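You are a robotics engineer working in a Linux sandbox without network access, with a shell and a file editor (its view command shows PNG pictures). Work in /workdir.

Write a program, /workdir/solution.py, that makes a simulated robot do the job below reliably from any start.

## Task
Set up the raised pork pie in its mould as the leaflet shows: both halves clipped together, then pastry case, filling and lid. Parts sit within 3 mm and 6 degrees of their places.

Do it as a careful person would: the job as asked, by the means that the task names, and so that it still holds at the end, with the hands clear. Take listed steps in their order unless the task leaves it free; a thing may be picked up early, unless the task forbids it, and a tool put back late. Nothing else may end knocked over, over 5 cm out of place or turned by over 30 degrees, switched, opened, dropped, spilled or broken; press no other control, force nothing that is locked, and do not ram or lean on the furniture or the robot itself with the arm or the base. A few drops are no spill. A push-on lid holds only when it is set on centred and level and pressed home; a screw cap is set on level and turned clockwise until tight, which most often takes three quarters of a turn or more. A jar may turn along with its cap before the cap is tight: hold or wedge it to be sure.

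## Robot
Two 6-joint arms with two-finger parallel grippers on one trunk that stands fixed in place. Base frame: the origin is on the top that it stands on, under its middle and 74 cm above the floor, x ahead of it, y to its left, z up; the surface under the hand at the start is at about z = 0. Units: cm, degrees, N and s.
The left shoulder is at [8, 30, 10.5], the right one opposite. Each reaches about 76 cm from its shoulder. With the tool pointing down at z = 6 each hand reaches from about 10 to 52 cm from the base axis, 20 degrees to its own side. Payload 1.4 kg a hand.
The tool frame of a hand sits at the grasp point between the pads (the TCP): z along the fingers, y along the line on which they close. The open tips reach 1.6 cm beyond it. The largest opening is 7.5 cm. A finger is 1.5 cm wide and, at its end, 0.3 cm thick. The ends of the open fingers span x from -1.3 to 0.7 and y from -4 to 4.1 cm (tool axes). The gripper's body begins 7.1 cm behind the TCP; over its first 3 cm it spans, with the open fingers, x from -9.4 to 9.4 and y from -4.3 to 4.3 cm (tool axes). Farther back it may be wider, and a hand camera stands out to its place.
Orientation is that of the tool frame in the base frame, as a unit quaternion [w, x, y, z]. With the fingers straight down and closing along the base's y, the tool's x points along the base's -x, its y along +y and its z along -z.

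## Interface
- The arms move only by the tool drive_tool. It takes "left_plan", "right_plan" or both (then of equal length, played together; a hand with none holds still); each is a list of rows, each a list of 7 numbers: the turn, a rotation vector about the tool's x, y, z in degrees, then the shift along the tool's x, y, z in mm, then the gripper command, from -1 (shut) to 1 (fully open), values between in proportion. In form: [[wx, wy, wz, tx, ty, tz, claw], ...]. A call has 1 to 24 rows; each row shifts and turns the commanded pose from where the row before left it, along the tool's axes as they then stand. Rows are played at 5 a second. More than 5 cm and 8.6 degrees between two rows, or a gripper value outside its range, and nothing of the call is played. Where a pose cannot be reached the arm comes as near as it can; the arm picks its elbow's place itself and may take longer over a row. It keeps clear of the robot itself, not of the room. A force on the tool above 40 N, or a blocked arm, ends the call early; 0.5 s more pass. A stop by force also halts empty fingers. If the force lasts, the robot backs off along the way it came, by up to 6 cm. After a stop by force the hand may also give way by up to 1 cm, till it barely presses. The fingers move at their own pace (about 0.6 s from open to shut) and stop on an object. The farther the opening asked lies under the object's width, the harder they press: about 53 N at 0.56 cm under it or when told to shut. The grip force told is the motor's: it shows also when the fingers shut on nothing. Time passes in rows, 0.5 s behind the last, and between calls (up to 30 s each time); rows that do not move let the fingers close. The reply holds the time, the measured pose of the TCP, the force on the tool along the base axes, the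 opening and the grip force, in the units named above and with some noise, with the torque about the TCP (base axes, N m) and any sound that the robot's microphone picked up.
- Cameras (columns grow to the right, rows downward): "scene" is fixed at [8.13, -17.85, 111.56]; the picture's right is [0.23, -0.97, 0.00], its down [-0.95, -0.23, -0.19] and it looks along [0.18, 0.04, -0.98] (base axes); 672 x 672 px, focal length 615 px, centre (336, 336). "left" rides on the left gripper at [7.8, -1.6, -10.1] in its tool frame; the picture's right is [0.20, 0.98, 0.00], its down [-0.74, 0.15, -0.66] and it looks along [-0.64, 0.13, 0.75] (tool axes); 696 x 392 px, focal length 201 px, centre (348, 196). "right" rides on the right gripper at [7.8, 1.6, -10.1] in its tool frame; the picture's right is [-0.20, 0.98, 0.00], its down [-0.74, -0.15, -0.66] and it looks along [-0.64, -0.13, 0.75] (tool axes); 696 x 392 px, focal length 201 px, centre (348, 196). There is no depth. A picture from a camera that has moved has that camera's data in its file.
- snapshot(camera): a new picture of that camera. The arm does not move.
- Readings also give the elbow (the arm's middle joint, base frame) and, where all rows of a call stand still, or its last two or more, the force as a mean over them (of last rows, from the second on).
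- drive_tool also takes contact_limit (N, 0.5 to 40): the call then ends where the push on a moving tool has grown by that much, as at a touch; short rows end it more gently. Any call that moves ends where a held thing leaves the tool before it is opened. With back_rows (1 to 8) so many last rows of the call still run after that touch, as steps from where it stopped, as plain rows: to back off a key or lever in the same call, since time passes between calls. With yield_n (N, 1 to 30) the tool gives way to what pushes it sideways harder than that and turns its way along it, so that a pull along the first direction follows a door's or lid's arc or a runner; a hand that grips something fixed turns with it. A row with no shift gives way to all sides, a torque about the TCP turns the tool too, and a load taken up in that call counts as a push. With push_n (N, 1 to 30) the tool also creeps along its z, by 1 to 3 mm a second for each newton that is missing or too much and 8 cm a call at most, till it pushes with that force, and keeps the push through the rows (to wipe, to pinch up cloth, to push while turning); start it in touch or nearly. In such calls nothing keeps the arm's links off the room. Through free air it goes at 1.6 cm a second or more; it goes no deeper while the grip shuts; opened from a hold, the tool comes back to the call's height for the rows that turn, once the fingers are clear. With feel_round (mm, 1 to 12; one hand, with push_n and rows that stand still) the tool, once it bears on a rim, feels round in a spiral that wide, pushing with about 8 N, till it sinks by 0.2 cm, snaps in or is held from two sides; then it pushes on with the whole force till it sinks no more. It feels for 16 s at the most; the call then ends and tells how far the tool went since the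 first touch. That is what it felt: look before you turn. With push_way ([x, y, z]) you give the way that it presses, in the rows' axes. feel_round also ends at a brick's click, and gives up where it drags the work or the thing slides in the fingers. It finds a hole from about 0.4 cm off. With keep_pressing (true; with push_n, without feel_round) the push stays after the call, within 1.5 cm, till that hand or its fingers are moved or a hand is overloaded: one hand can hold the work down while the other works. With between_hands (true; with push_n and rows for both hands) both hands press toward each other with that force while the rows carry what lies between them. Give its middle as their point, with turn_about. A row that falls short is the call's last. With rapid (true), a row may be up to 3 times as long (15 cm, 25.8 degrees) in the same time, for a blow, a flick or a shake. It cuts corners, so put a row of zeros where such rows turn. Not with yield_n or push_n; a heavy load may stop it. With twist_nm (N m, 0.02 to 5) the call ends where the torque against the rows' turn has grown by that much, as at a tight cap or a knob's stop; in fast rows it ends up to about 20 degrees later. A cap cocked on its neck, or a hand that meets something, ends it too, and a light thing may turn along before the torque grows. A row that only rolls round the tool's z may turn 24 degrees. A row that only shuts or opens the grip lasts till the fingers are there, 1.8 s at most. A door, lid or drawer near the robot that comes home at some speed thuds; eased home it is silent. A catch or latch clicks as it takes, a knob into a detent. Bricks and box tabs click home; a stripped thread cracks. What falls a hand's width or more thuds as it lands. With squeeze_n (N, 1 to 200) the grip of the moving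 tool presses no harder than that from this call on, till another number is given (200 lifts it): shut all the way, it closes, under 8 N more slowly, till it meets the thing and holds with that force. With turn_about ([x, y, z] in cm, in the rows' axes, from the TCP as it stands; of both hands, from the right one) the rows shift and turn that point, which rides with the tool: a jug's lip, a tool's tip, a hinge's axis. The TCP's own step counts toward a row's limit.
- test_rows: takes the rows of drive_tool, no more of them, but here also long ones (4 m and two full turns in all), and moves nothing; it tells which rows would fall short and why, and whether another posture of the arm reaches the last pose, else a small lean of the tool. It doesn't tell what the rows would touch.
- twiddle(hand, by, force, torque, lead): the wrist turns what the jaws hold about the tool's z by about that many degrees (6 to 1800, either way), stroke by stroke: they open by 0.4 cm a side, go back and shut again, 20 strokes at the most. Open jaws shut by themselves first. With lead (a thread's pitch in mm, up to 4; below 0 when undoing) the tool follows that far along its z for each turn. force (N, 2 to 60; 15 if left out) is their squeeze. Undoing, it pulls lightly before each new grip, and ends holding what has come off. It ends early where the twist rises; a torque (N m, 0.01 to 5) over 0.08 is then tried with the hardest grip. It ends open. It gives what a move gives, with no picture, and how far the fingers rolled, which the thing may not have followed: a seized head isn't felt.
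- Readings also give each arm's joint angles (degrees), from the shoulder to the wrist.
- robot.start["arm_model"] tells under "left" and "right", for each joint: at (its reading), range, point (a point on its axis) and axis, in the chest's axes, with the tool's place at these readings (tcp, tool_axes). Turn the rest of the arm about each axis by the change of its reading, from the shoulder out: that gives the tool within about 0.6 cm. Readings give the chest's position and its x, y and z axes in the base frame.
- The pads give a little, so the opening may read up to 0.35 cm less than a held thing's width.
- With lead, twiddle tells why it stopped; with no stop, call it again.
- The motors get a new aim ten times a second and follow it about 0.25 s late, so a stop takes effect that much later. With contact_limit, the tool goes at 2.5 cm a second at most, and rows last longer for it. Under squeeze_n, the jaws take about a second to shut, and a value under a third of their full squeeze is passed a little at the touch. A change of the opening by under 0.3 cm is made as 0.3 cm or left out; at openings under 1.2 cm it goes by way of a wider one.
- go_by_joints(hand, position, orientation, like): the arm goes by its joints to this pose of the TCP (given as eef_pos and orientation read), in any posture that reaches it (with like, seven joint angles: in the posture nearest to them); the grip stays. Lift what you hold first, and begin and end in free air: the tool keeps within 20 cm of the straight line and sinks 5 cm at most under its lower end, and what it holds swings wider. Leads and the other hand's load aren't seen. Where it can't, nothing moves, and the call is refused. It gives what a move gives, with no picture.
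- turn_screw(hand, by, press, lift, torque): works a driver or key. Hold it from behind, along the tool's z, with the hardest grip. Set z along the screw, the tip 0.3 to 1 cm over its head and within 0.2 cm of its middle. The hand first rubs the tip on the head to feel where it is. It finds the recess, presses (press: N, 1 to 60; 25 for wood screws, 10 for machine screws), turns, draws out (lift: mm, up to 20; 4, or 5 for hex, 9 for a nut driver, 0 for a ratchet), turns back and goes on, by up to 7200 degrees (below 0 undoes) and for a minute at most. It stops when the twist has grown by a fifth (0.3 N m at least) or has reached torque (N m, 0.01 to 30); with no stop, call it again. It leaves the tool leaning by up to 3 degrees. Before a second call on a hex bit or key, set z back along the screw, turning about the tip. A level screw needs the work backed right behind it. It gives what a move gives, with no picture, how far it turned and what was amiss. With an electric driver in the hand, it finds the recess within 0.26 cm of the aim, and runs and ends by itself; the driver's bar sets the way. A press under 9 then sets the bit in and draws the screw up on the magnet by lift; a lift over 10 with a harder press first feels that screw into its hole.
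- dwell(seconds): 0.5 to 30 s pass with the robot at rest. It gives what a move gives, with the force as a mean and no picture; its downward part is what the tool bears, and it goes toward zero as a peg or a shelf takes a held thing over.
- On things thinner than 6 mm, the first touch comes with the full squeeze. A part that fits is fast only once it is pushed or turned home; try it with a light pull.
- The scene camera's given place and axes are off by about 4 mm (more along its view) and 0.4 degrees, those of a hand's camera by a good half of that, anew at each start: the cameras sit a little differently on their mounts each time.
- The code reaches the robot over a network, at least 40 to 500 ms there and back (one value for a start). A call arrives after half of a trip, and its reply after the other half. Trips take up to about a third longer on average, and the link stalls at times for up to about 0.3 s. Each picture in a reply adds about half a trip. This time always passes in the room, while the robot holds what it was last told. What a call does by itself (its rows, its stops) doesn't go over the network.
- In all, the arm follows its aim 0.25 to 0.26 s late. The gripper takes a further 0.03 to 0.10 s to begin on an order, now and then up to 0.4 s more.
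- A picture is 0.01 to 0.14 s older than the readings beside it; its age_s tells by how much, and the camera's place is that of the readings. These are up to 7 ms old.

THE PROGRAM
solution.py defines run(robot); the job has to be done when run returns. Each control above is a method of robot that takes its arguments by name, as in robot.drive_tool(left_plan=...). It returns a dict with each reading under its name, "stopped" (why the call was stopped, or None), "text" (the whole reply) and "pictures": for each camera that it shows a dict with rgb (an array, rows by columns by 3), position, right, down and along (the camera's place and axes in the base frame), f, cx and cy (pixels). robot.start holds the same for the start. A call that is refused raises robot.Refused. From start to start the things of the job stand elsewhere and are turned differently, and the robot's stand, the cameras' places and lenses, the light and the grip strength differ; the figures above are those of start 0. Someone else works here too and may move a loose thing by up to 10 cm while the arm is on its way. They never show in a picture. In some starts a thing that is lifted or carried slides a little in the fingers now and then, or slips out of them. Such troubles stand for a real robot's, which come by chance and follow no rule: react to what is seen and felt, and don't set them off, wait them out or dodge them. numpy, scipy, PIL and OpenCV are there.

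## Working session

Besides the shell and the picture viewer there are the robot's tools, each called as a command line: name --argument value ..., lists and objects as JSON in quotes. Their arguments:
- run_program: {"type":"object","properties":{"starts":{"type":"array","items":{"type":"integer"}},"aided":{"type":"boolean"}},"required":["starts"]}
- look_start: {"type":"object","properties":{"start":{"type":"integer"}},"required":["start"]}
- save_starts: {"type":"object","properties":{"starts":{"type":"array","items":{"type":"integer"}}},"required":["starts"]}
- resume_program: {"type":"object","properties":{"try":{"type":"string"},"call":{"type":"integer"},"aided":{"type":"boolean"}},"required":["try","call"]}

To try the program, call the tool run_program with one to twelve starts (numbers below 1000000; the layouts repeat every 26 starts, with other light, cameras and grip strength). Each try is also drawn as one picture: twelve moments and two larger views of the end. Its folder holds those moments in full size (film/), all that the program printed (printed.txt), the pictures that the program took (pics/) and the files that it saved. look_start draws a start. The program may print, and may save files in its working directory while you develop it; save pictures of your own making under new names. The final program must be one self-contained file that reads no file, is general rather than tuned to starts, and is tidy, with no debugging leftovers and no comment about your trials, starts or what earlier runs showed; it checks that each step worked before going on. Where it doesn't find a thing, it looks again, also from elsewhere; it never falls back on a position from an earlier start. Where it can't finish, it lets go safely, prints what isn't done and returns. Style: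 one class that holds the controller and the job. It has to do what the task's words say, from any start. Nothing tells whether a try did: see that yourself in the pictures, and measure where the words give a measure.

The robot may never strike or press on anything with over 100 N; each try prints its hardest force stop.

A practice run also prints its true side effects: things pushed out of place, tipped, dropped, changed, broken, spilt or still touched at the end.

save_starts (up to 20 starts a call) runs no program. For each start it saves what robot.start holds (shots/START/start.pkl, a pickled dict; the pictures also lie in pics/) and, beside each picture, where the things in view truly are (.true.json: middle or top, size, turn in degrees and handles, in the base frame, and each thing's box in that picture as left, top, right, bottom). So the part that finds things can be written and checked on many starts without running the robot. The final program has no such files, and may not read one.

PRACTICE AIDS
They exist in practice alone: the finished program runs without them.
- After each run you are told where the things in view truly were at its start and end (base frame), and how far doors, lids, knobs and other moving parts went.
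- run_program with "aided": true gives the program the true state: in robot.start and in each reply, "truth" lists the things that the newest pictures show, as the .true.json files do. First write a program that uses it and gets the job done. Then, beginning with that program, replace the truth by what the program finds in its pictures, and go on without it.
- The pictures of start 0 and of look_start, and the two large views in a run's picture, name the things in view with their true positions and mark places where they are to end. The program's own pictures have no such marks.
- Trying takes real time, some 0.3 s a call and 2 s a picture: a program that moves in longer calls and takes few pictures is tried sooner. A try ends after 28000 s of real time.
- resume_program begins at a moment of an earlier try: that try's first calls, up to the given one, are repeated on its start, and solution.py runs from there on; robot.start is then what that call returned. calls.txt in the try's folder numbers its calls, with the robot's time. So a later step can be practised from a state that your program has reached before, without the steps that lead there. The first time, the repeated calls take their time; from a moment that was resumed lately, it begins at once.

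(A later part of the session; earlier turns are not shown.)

View /tmp/a.png

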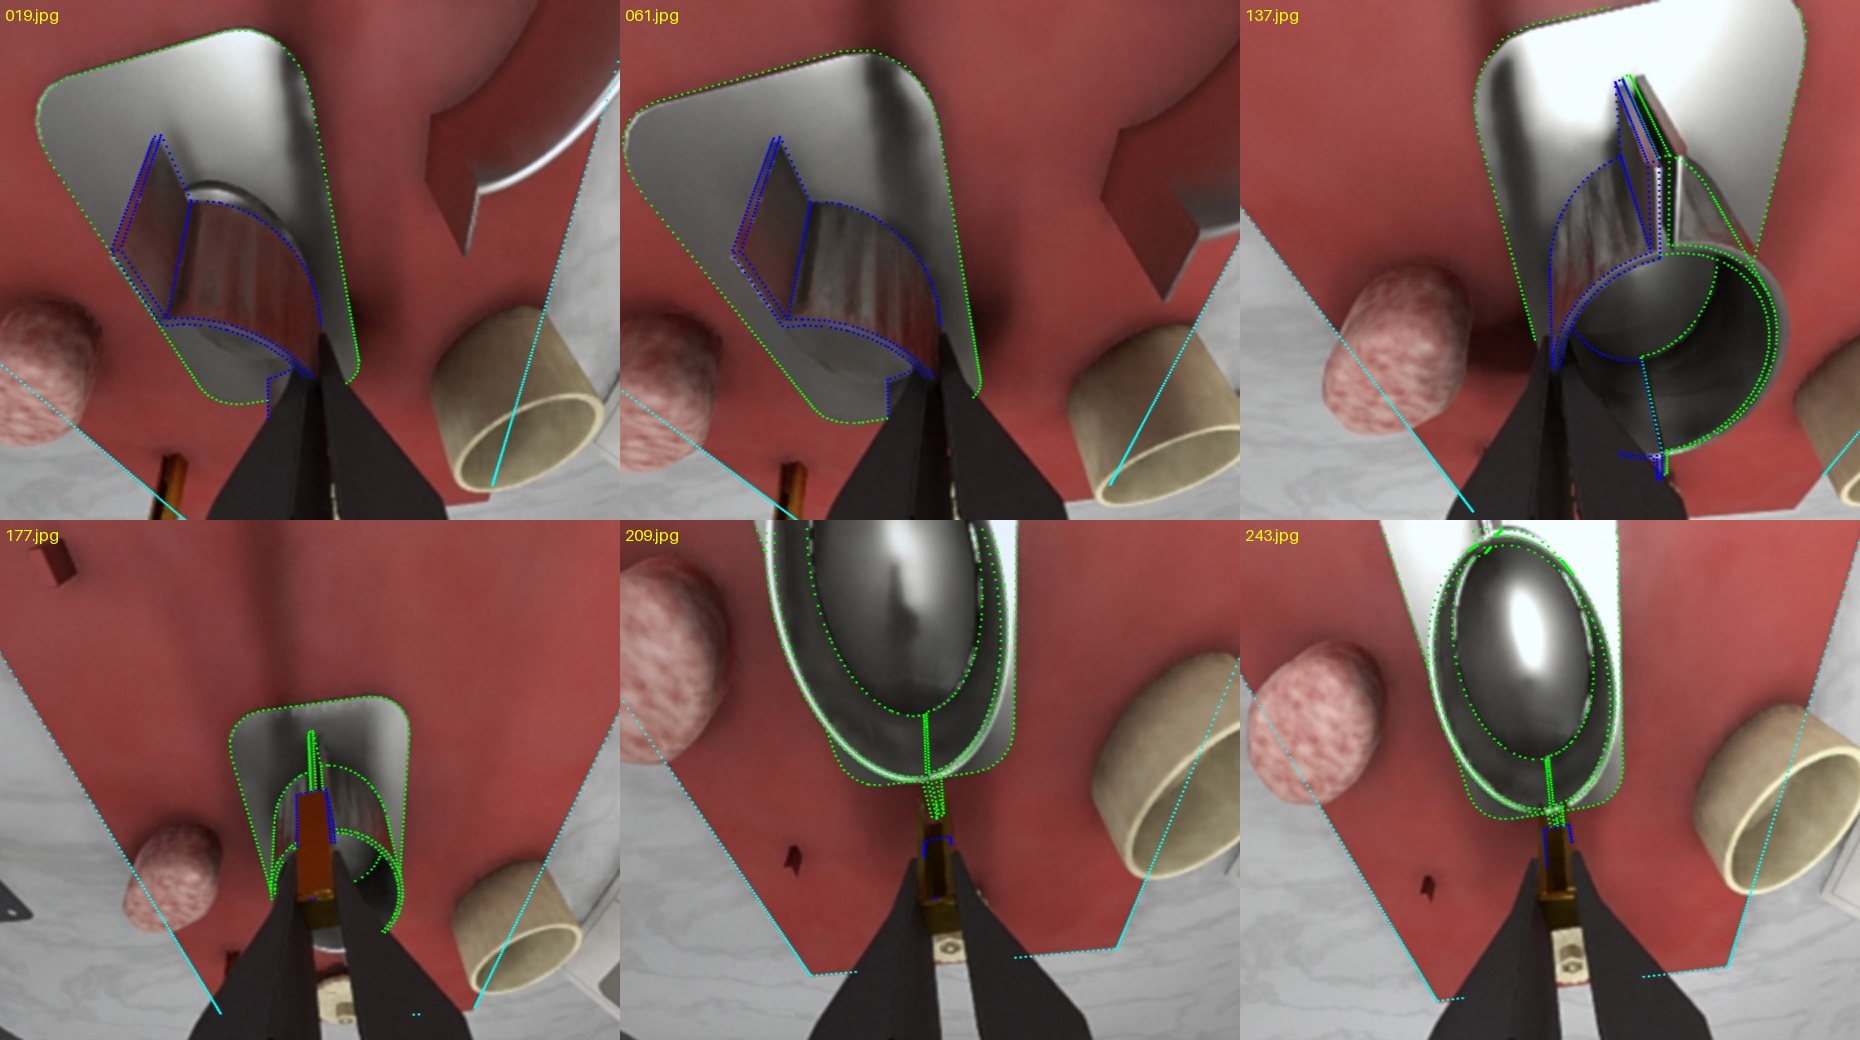

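```bash
cd /workdir && wc -l src/*.py && cat src/a_geometry.py src/b_shapes.py
```

```text
  173 src/a_geometry.py
  221 src/b_shapes.py
  256 src/c_vision.py
  270 src/d_see.py
  161 src/e_move.py
  134 src/f_plan.py
  141 src/g_job.py
 1356 total
"""Sets up a raised pork pie: two mould halves, two clips, pastry case, filling and lid.

Things are found by laying the outlines of their shapes on the edges in the pictures. Each
picture from a hand also locates that hand over the red board, which corrects the arm's
readings. Lengths are in cm, angles in degrees, and a pose is a 4 x 4 matrix.
"""
import itertools
import math
from types import SimpleNamespace as Record

import cv2
import numpy as np
from scipy.spatial.transform import Rotation


# ---------------------------------------------------------------- poses

def rot(vector):
    return cv2.Rodrigues(np.radians(np.asarray(vector, float)))[0]


def rotvec(pose):
    return np.degrees(Rotation.from_matrix(pose[:3, :3]).as_rotvec())


def frame(position=(0, 0, 0), turn=None):
    pose = np.eye(4)
    pose[:3, 3] = position
    if turn is not None:
        pose[:3, :3] = rot(turn)
    return pose


def spin(x=0, y=0, z=0):
    return frame(turn=(x, y, z))


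def shift(x=0, y=0, z=0):
    return frame((x, y, z))


def inv(pose):
    inverse = np.eye(4)
    inverse[:3, :3] = pose[:3, :3].T
    inverse[:3, 3] = -pose[:3, :3].T @ pose[:3, 3]
    return inverse


def apply(pose, points):
    return np.asarray(points) @ pose[:3, :3].T + pose[:3, 3]


def norm(vectors):
    return np.linalg.norm(vectors, axis=-1)


def unit(vectors):
    return vectors / (norm(vectors)[..., None] + 1e-12)


def turned_about(pose, point, turn):
    """The pose turned by a rotation vector of the room about a point of the room."""
    return frame(point, turn) @ frame(-np.asarray(point)) @ pose


def apart(first, second):
    """Distance and angle between two poses."""
    step = inv(first) @ second
    return norm(step[:3, 3]), norm(rotvec(step))


def heading(pose):
    return math.degrees(math.atan2(pose[1, 0], pose[0, 0]))


def tilt(pose):
    return math.degrees(math.acos(np.clip(pose[2, 2], -1, 1)))


def levelled(pose, height):
    return frame((*pose[:2, 3], height), (0, 0, heading(pose)))


def ramp(value, low, high):
    return np.clip((value - low) / (high - low), 0, 1)


# ---------------------------------------------------------------- arms

# Joints: turret, shoulder, elbow, wrist pitch, wrist side, wrist roll.
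JOINT_LOW = np.array([-140, -80, 28, -88, -88, -118.0])
JOINT_HIGH = np.array([140, 110, 170, 88, 88, 118.0])
FRICTION = np.array([0.3, 0.6, 0.55, 0.5, 0.45, 0.55])  # how far a joint trails its aim
POINTING_DOWN = np.diag([-1.0, 1, -1, 1])


def arm_geometry(start, side):
    model = start['arm_model'][side]
    points = np.array(model['point']) + start['chest position']
    tool = frame(np.array(model['tcp']) + start['chest position'])
    tool[:3, :3] = np.array(model['tool_axes']).T
    roll_axis = np.array(model['axis'][6])
    wrist = points[6] + roll_axis * ((points[5] - points[6]) @ roll_axis)
    upper, fore = points[3] - points[1], points[4] - points[3]
    return Record(foot=np.r_[points[0, :2], points[1, 2]], out=norm((points[1] - points[0])[:2]),
                  upper=norm(upper), fore=norm(fore), link=norm(wrist - points[4]),
                  bend=math.degrees(math.acos(unit(upper) @ unit(fore))) - model['at'][3],
                  wrist=apply(inv(tool), wrist))


def joints_for(arm, pose):
    """Joint angles for a pose of the tool; out of reach, the elbow comes out past its limit."""
    x, y, z = (pose[:3, :3] @ arm.wrist + pose[:3, 3] - arm.foot).tolist()
    turret = math.atan2(y, x)
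    c, s = math.cos(turret), math.sin(turret)
    radial, sideways, up = (np.array([[c, s, 0], [-s, c, 0], [0, 0, 1]]) @ pose[:3, :3]).tolist()
    pitch = (math.atan2(radial[2], up[2]) + 0.5) % math.tau - 0.5
    c, s = math.cos(pitch), math.sin(pitch)
    side = -math.asin(max(-1, min(1, sideways[2])))
    roll = math.atan2(s * up[1] - c * radial[1], c * radial[0] - s * up[0])
    reach, rise = math.hypot(x, y) - arm.out - arm.link * s, z - arm.link * c
    fold = (reach ** 2 + rise ** 2 - arm.upper ** 2 - arm.fore ** 2) / (2 * arm.upper * arm.fore)
    fold = math.acos(max(-1, min(1, fold)))
    shoulder = math.atan2(reach, rise) - math.atan2(
        arm.fore * math.sin(fold), arm.upper + arm.fore * math.cos(fold))
    elbow = fold - math.radians(arm.bend)
    return np.degrees([turret, shoulder, elbow, pitch - shoulder - elbow, side, roll])


def links_at(arm, joints):
    """Frames of the upper arm, forearm, wrist link and tool."""
    upper = frame(arm.foot, (0, 0, joints[0])) @ frame((arm.out, 0, 0), (0, joints[1], 0))
    fore = upper @ frame((0, 0, arm.upper), (0, joints[2] + arm.bend, 0))
    link = fore @ frame((0, 0, arm.fore), (0, joints[3] - arm.bend, 0))
    wrist = link @ frame((0, 0, arm.link), (joints[4], 0, 0)) @ spin(z=joints[5])
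    return upper, fore, link, wrist @ frame(-arm.wrist)


def tool_at(arm, joints):
    return links_at(arm, joints)[-1]


def slack(arm, pose):
    """How far the joint nearest to a limit is from it at this pose."""
    joints = joints_for(arm, pose)
    return min((joints - JOINT_LOW).min(), (JOINT_HIGH - joints).min())


def within_reach(arm, pose, margin=3):
    """The pose, leaning away from the arm's foot as far as it takes to reach it."""
    away = unit((pose[:3, 3] - arm.foot)[:2])
    for lean in range(0, 46, 3):
        leaning = turned_about(pose, pose[:3, 3], (lean * away[1], -lean * away[0], 0))
        if slack(arm, leaning) >= margin:
            return leaning
    return pose


def poses_between(arm, start, end, shares):
    """Poses on the way: the tool swings round the arm's foot and turns as the joints do."""
    ends = []
    for pose in (start, end):
        x, y, z = pose[:3, 3] - arm.foot
        ends.append(np.r_[math.atan2(y, x), math.hypot(x, y), z, joints_for(arm, pose)])
    poses = []
    for share in shares:
        bearing, radius, height, *joints = ends[0] + share * (ends[1] - ends[0])
        pose = tool_at(arm, joints)
        pose[:3, 3] = arm.foot + (radius * math.cos(bearing), radius * math.sin(bearing), height)
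        poses.append(within_reach(arm, pose, margin=0))
    return poses


# ---------------------------------------------------------------- shapes

def oval(a, b, z, corners=32):
    angles = np.arange(corners) * math.tau / corners
    return np.c_[a * np.cos(angles), b * np.sin(angles), np.full(corners, z)]


def rounded(a, b, z, radius):
    angles = np.radians(np.concatenate([90 * k + np.linspace(0, 90, 5) for k in range(4)]))
    signs = np.repeat([(1, 1), (-1, 1), (-1, -1), (1, -1)], 5, axis=0)
    points = signs * (a - radius, b - radius) + radius * np.c_[np.cos(angles), np.sin(angles)]
    return np.c_[points, np.full(20, z)]


def oblong(x0, x1, y0, y1, z):
    return np.array([(x0, y0, z), (x1, y0, z), (x1, y1, z), (x0, y1, z)], float)


def block(x0, x1, y0, y1, z0, z1):
    return [oblong(x0, x1, y0, y1, z0), oblong(x0, x1, y0, y1, z1)]


def solid(*lofts, crease=35, cue=None, rim_only=False):
    """A mesh of closed pieces, each skinned over a list of rings.

    The cue rates the colours on both sides of an edge in a picture as this thing's border.
    """
    corners, faces = np.zeros((0, 3)), np.zeros((0, 3), int)
    for rings in lofts:
        n, points = len(rings[0]), np.vstack(rings)
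        last = len(points) - n
        skin = [(0, i + 1, i) for i in range(1, n - 1)]
        skin += [(last, last + i, last + i + 1) for i in range(1, n - 1)]
        for a in range(last):
            b = a - a % n + (a + 1) % n
            skin += [(a, b, b + n), (a, b + n, a + n)]
        skin = np.array(skin)
        if np.linalg.det(points[skin]).sum() < 0:
            skin = skin[:, ::-1]
        corners, faces = np.vstack([corners, points]), np.vstack([faces, skin + len(corners)])
    a, b, c = corners[faces].transpose(1, 0, 2)
    normals = unit(np.cross(b - a, c - a))
    neighbours = {}
    for index, face in enumerate(faces.tolist()):
        for i in range(3):
            neighbours.setdefault(tuple(sorted((face[i], face[i - 1]))), []).append(index)
    edges, sides = np.array(list(neighbours)), np.array(list(neighbours.values()))
    flatness = (normals[sides[:, 0]] * normals[sides[:, 1]]).sum(1)
    bent = flatness < 0.99999
    middle = (corners.min(0) + corners.max(0)) / 2
    return Record(corners=corners, faces=faces, normals=normals, levels=(normals * a).sum(1),
                  edges=edges[bent], sides=sides[bent], cue=cue, rim_only=rim_only,
                  sharp=flatness[bent] < math.cos(math.radians(crease)),
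                  middle=middle, size=np.ptp(corners, axis=0), radius=norm(corners - middle).max())


def surface_points(mesh, spacing=0.4):
    points = []
    for a, b, c in mesh.corners[mesh.faces]:
        steps = np.linspace(0, 1, int(max(norm(b - a), norm(c - a)) / spacing * 1.5) + 2)
        u, v = (grid.ravel()[:, None] for grid in np.meshgrid(steps, steps))
        points.append(a + u * (b - a) + u * v * (c - b))
    points = np.vstack(points)
    return points[np.unique(np.round(points / spacing), axis=0, return_index=True)[1]]


def redness(colour):
    return (colour[..., 0] - np.maximum(colour[..., 1], colour[..., 2])) / (colour[..., 0] + 12)


def yellowness(colour):
    return (np.minimum(colour[..., 0], colour[..., 1]) - colour[..., 2]) / (colour[..., 0] + 12)


def is_red(colour):
    return ramp(redness(colour), 0.24, 0.36)


def is_pastry(colour):
    return ramp(yellowness(colour), 0.07, 0.12) * ramp(redness(colour), 0.28, 0.18)


def is_meat(colour):
    red = redness(colour)
    return ramp(red, 0.08, 0.14) * ramp(red, 0.41, 0.33) * ramp(yellowness(colour), 0.12, 0.07)


def is_brass(colour):
    return ramp(yellowness(colour), 0.1, 0.2)


def is_steel(colour):
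    return 1 - is_pastry(colour)


def board_border(inside, outside):
    darker = ramp(outside[..., 0] / (inside[..., 0] + 1), 0.85, 0.72)
    return is_red(inside) * np.maximum(1 - is_red(outside), darker)


def plate_border(inside, outside):
    return (1 - is_red(inside)) * (0.3 + 0.7 * is_red(outside))


def meat_border(inside, outside):
    return is_meat(inside) * (1 - 0.7 * is_meat(outside))


def finger_border(inside, outside):
    return ramp(inside.max(-1), 110, 80) * ramp(outside.max(-1) - inside.max(-1), 10, 30)


def half_mesh():
    angles = np.linspace(0, math.pi, 21)[1:-1]
    inner = [(6.6, 0), (4.5, 0), *zip(4.5 * np.cos(angles), 3.1 * np.sin(angles))]
    outer = [(6.6, 0.2), (4.7, 0.2), *zip(4.7 * np.cos(angles), 3.3 * np.sin(angles))]
    inner += [(-4.5, 0), (-6.6, 0)]
    outer += [(-4.7, 0.2), (-6.6, 0.2)]
    return solid([np.array([(*i, 0), (*o, 0), (*o, 5.2), (*i, 5.2)]) for i, o in zip(inner, outer)])


def finger_mesh(side):
    sections = [(1.59, -0.48, 0.33, 0.31), (1.44, -0.77, 0.57, 0.24), (-0.4, -2.24, 0.55, 0.57),
                (-2, -3.27, 0.67, 0.91), (-4, -4.73, 0.64, 1.82)]
    return solid([oblong(back, front, 0, side * thick, z) for z, back, front, thick in sections],
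                 cue=finger_border, rim_only=True)


def hand_boxes(opening):
    """Low and high corners of boxes that enclose the fingers, body, camera and wrist."""
    boxes = [(-9.9, 1.4, -5.5, 5.5, -12, -5.5), (1.4, 10.2, -4, 4, -13, -7),
             (-9, 0, -4.5, 4.5, -22, -12)]
    for back, thick, z0, z1 in [(-1.1, 0.33, 1, 1.6), (-1.7, 0.45, 0.3, 1), (-2.2, 0.6, -0.4, 0.3),
                                (-3.3, 0.9, -2, -0.4), (-4.8, 1.8, -4, -2), (-9.6, 2, -5.8, -4)]:
        near, far = opening / 2, opening / 2 + thick
        boxes += [(back, 0.65, near, far, z0, z1), (back, 0.65, -far, -near, z0, z1)]
    boxes = np.array(boxes)
    return boxes[:, 0::2], boxes[:, 1::2]


def box_gap(low, high, points):
    """Distance from the nearest point to the nearest box, counted up to 3 cm."""
    points = points[((points > low.min(0) - 3) & (points < high.max(0) + 3)).all(1)][:, None]
    return norm(np.maximum(0, np.maximum(low - points, points - high))).min(initial=3)


def pinches(point, across, depth, opening, cost=0, leans=(-10, 0, -20, 10, -30, -45)):
    """Ways to close the fingers along the heading `across`, `depth` deep below a top point."""
    side_view = np.array([(back + share * (0.57 - back), 0, z) for share in (0, 1)
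                          for z in np.arange(1.5, -2, -0.05) for back in [0.8 * z - 1.92]])
    grips = []
    for lean, turn in itertools.product(leans, (-90, 90)):
        tool = POINTING_DOWN @ spin(y=lean)
        x, _, z = apply(tool, side_view).T
        touching = x[z < z.min() + depth]
        tool[:3, 3] = -(touching.min() + touching.max()) / 2, 0, -z.min() - depth
        grips.append(Record(pose=frame(point, (0, 0, across + turn)) @ tool, opening=opening,
                            cost=cost + ((lean + 8) / 15) ** 2))
    return grips


def laid_over(grips, turn):
    return [Record(pose=turn @ grip.pose, opening=grip.opening, cost=grip.cost) for grip in grips]


def half_grips():
    grips = []
    for angle, cost in [(90, 0), (70, 2), (110, 2), (50, 6), (130, 6)]:
        c, s = math.cos(math.radians(angle)), math.sin(math.radians(angle))
        across = math.degrees(math.atan2(s / 3.2, c / 4.6))
        grips += pinches((4.6 * c, 3.2 * s, 5.2), across, 2.2, 2.6, cost)
    return grips


def kind(name, mesh, tint, **traits):
    """What all things of one sort share.

    twins: turns that leave it looking the same; lying: its turn when it has fallen on its side;
    grips, lying_grips: poses of the tool on it; squeeze: N; width: between the shut fingers.
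    """
    defaults = dict(twins=[np.eye(4), spin(z=180)], tinted=0.8, lying=None, grips=[], lying_grips=[])
    return Record(name=name, mesh=mesh, tint=tint, points=surface_points(mesh),
                  **{**defaults, **traits})


BOARD_TOP = 1.5
BOARD = solid(block(-28, 28, -14, 14, 1.49, BOARD_TOP), cue=board_border, rim_only=True)
BOARD_ROUGH = solid(block(-28, 28, -14, 14, 0, BOARD_TOP), rim_only=True,
                    cue=lambda inside, outside: is_red(inside) * (1 - is_red(outside)))
FINGERS = {side: finger_mesh(side) for side in (1, -1)}
FINGER_COVER = solid([oblong(back, front, -thick, thick, z) for z, back, front, thick in [
    (1.75, -0.8, 0.7, 0.28), (-0.4, -2.4, 0.75, 0.42), (-4, -5, 0.9, 1.2), (-7, -9, 1.3, 1.4)]])
HAND_COVER = solid(block(-9.6, 1.2, -5.6, 5.6, -21, -5.6))
LINK_COVER = solid(block(-5.5, 5.5, -5.5, 5.5, -5, 30))
FOOT_COVER = solid(block(-5, 5, -5.5, 5.5, -10.5, 0), block(-5, 5, -11, 11, -10.5, -10))
POLE = solid([oval(5.5, 5.5, 0, 12), oval(5.5, 5.5, 6, 12)], [oval(3, 3, 6, 8), oval(3, 3, 70, 8)])
ON_ITS_SIDE = spin(x=90)

BASE = kind('mould base', solid([rounded(8, 4.5, 0.39, 2), rounded(8, 4.5, 0.4, 2)],
                                cue=plate_border, rim_only=True), lambda colour: 1 - is_red(colour))
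HALF = kind('mould half', half_mesh(), is_steel, twins=[np.eye(4)], lying=ON_ITS_SIDE,
            grips=half_grips(), squeeze=200, width=0.2, mouth=0.5, drop=0.1, topple=18,
            lying_grips=laid_over(pinches((0, -2.6, 3.3), 90, 1.2, 7.0), inv(ON_ITS_SIDE)))
CLIP = kind('mould clip', solid(block(-0.8, 0.8, -0.6, 0.6, 0, 5.6)), is_brass, twins=[np.eye(4)], tinted=0.3,
            lying=spin(y=90), grips=pinches((0, 0, 5.6), 90, 1.8, 3.0), squeeze=200, width=1.2,
            mouth=5.2, drop=0)
CASE = kind('pastry case', solid([oval(4.4, 3, 0), oval(4.4, 3, 5.6), oval(4, 2.6, 5.6),
                                  oval(4, 2.6, 0.5)]), is_pastry, lying=ON_ITS_SIDE,
            grips=pinches((0, 0, 5.6), 90, 1.4, 7.5), squeeze=5, width=6.0, mouth=4.9, drop=0.9, topple=25,
            lying_grips=laid_over(pinches((0, -2.8, 3), 90, 2.6, 7.4), inv(ON_ITS_SIDE)))
FILLING = kind('pork filling', solid([oval(3.3, 1.9, 0), oval(3.67, 2.27, 0.4), oval(3.67, 2.27, 3.7),
                                      oval(3.3, 1.9, 4.1)], cue=meat_border, rim_only=True),
               is_meat, lying=ON_ITS_SIDE, grips=pinches((0, 0, 4.1), 90, 1.5, 6.6), squeeze=5,
               width=4.54, mouth=5.1, drop=2.7, topple=25,
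               lying_grips=laid_over(pinches((0, -2.05, 2.27), 90, 2.2, 6.2), inv(ON_ITS_SIDE)))
LID = kind('pastry lid', solid([oval(4.5, 3.1, 0.7), oval(4.5, 3.1, 1.3)],
                               [oval(1, 1, 1.3, 6), oval(1, 1, 2.8, 6)]), is_pastry,
           grips=[grip for across in (90, 30, 150) for grip in pinches((0, 0, 2.8), across, 1.2, 4)],
           squeeze=5, width=1.73, mouth=0.7, drop=0)
```

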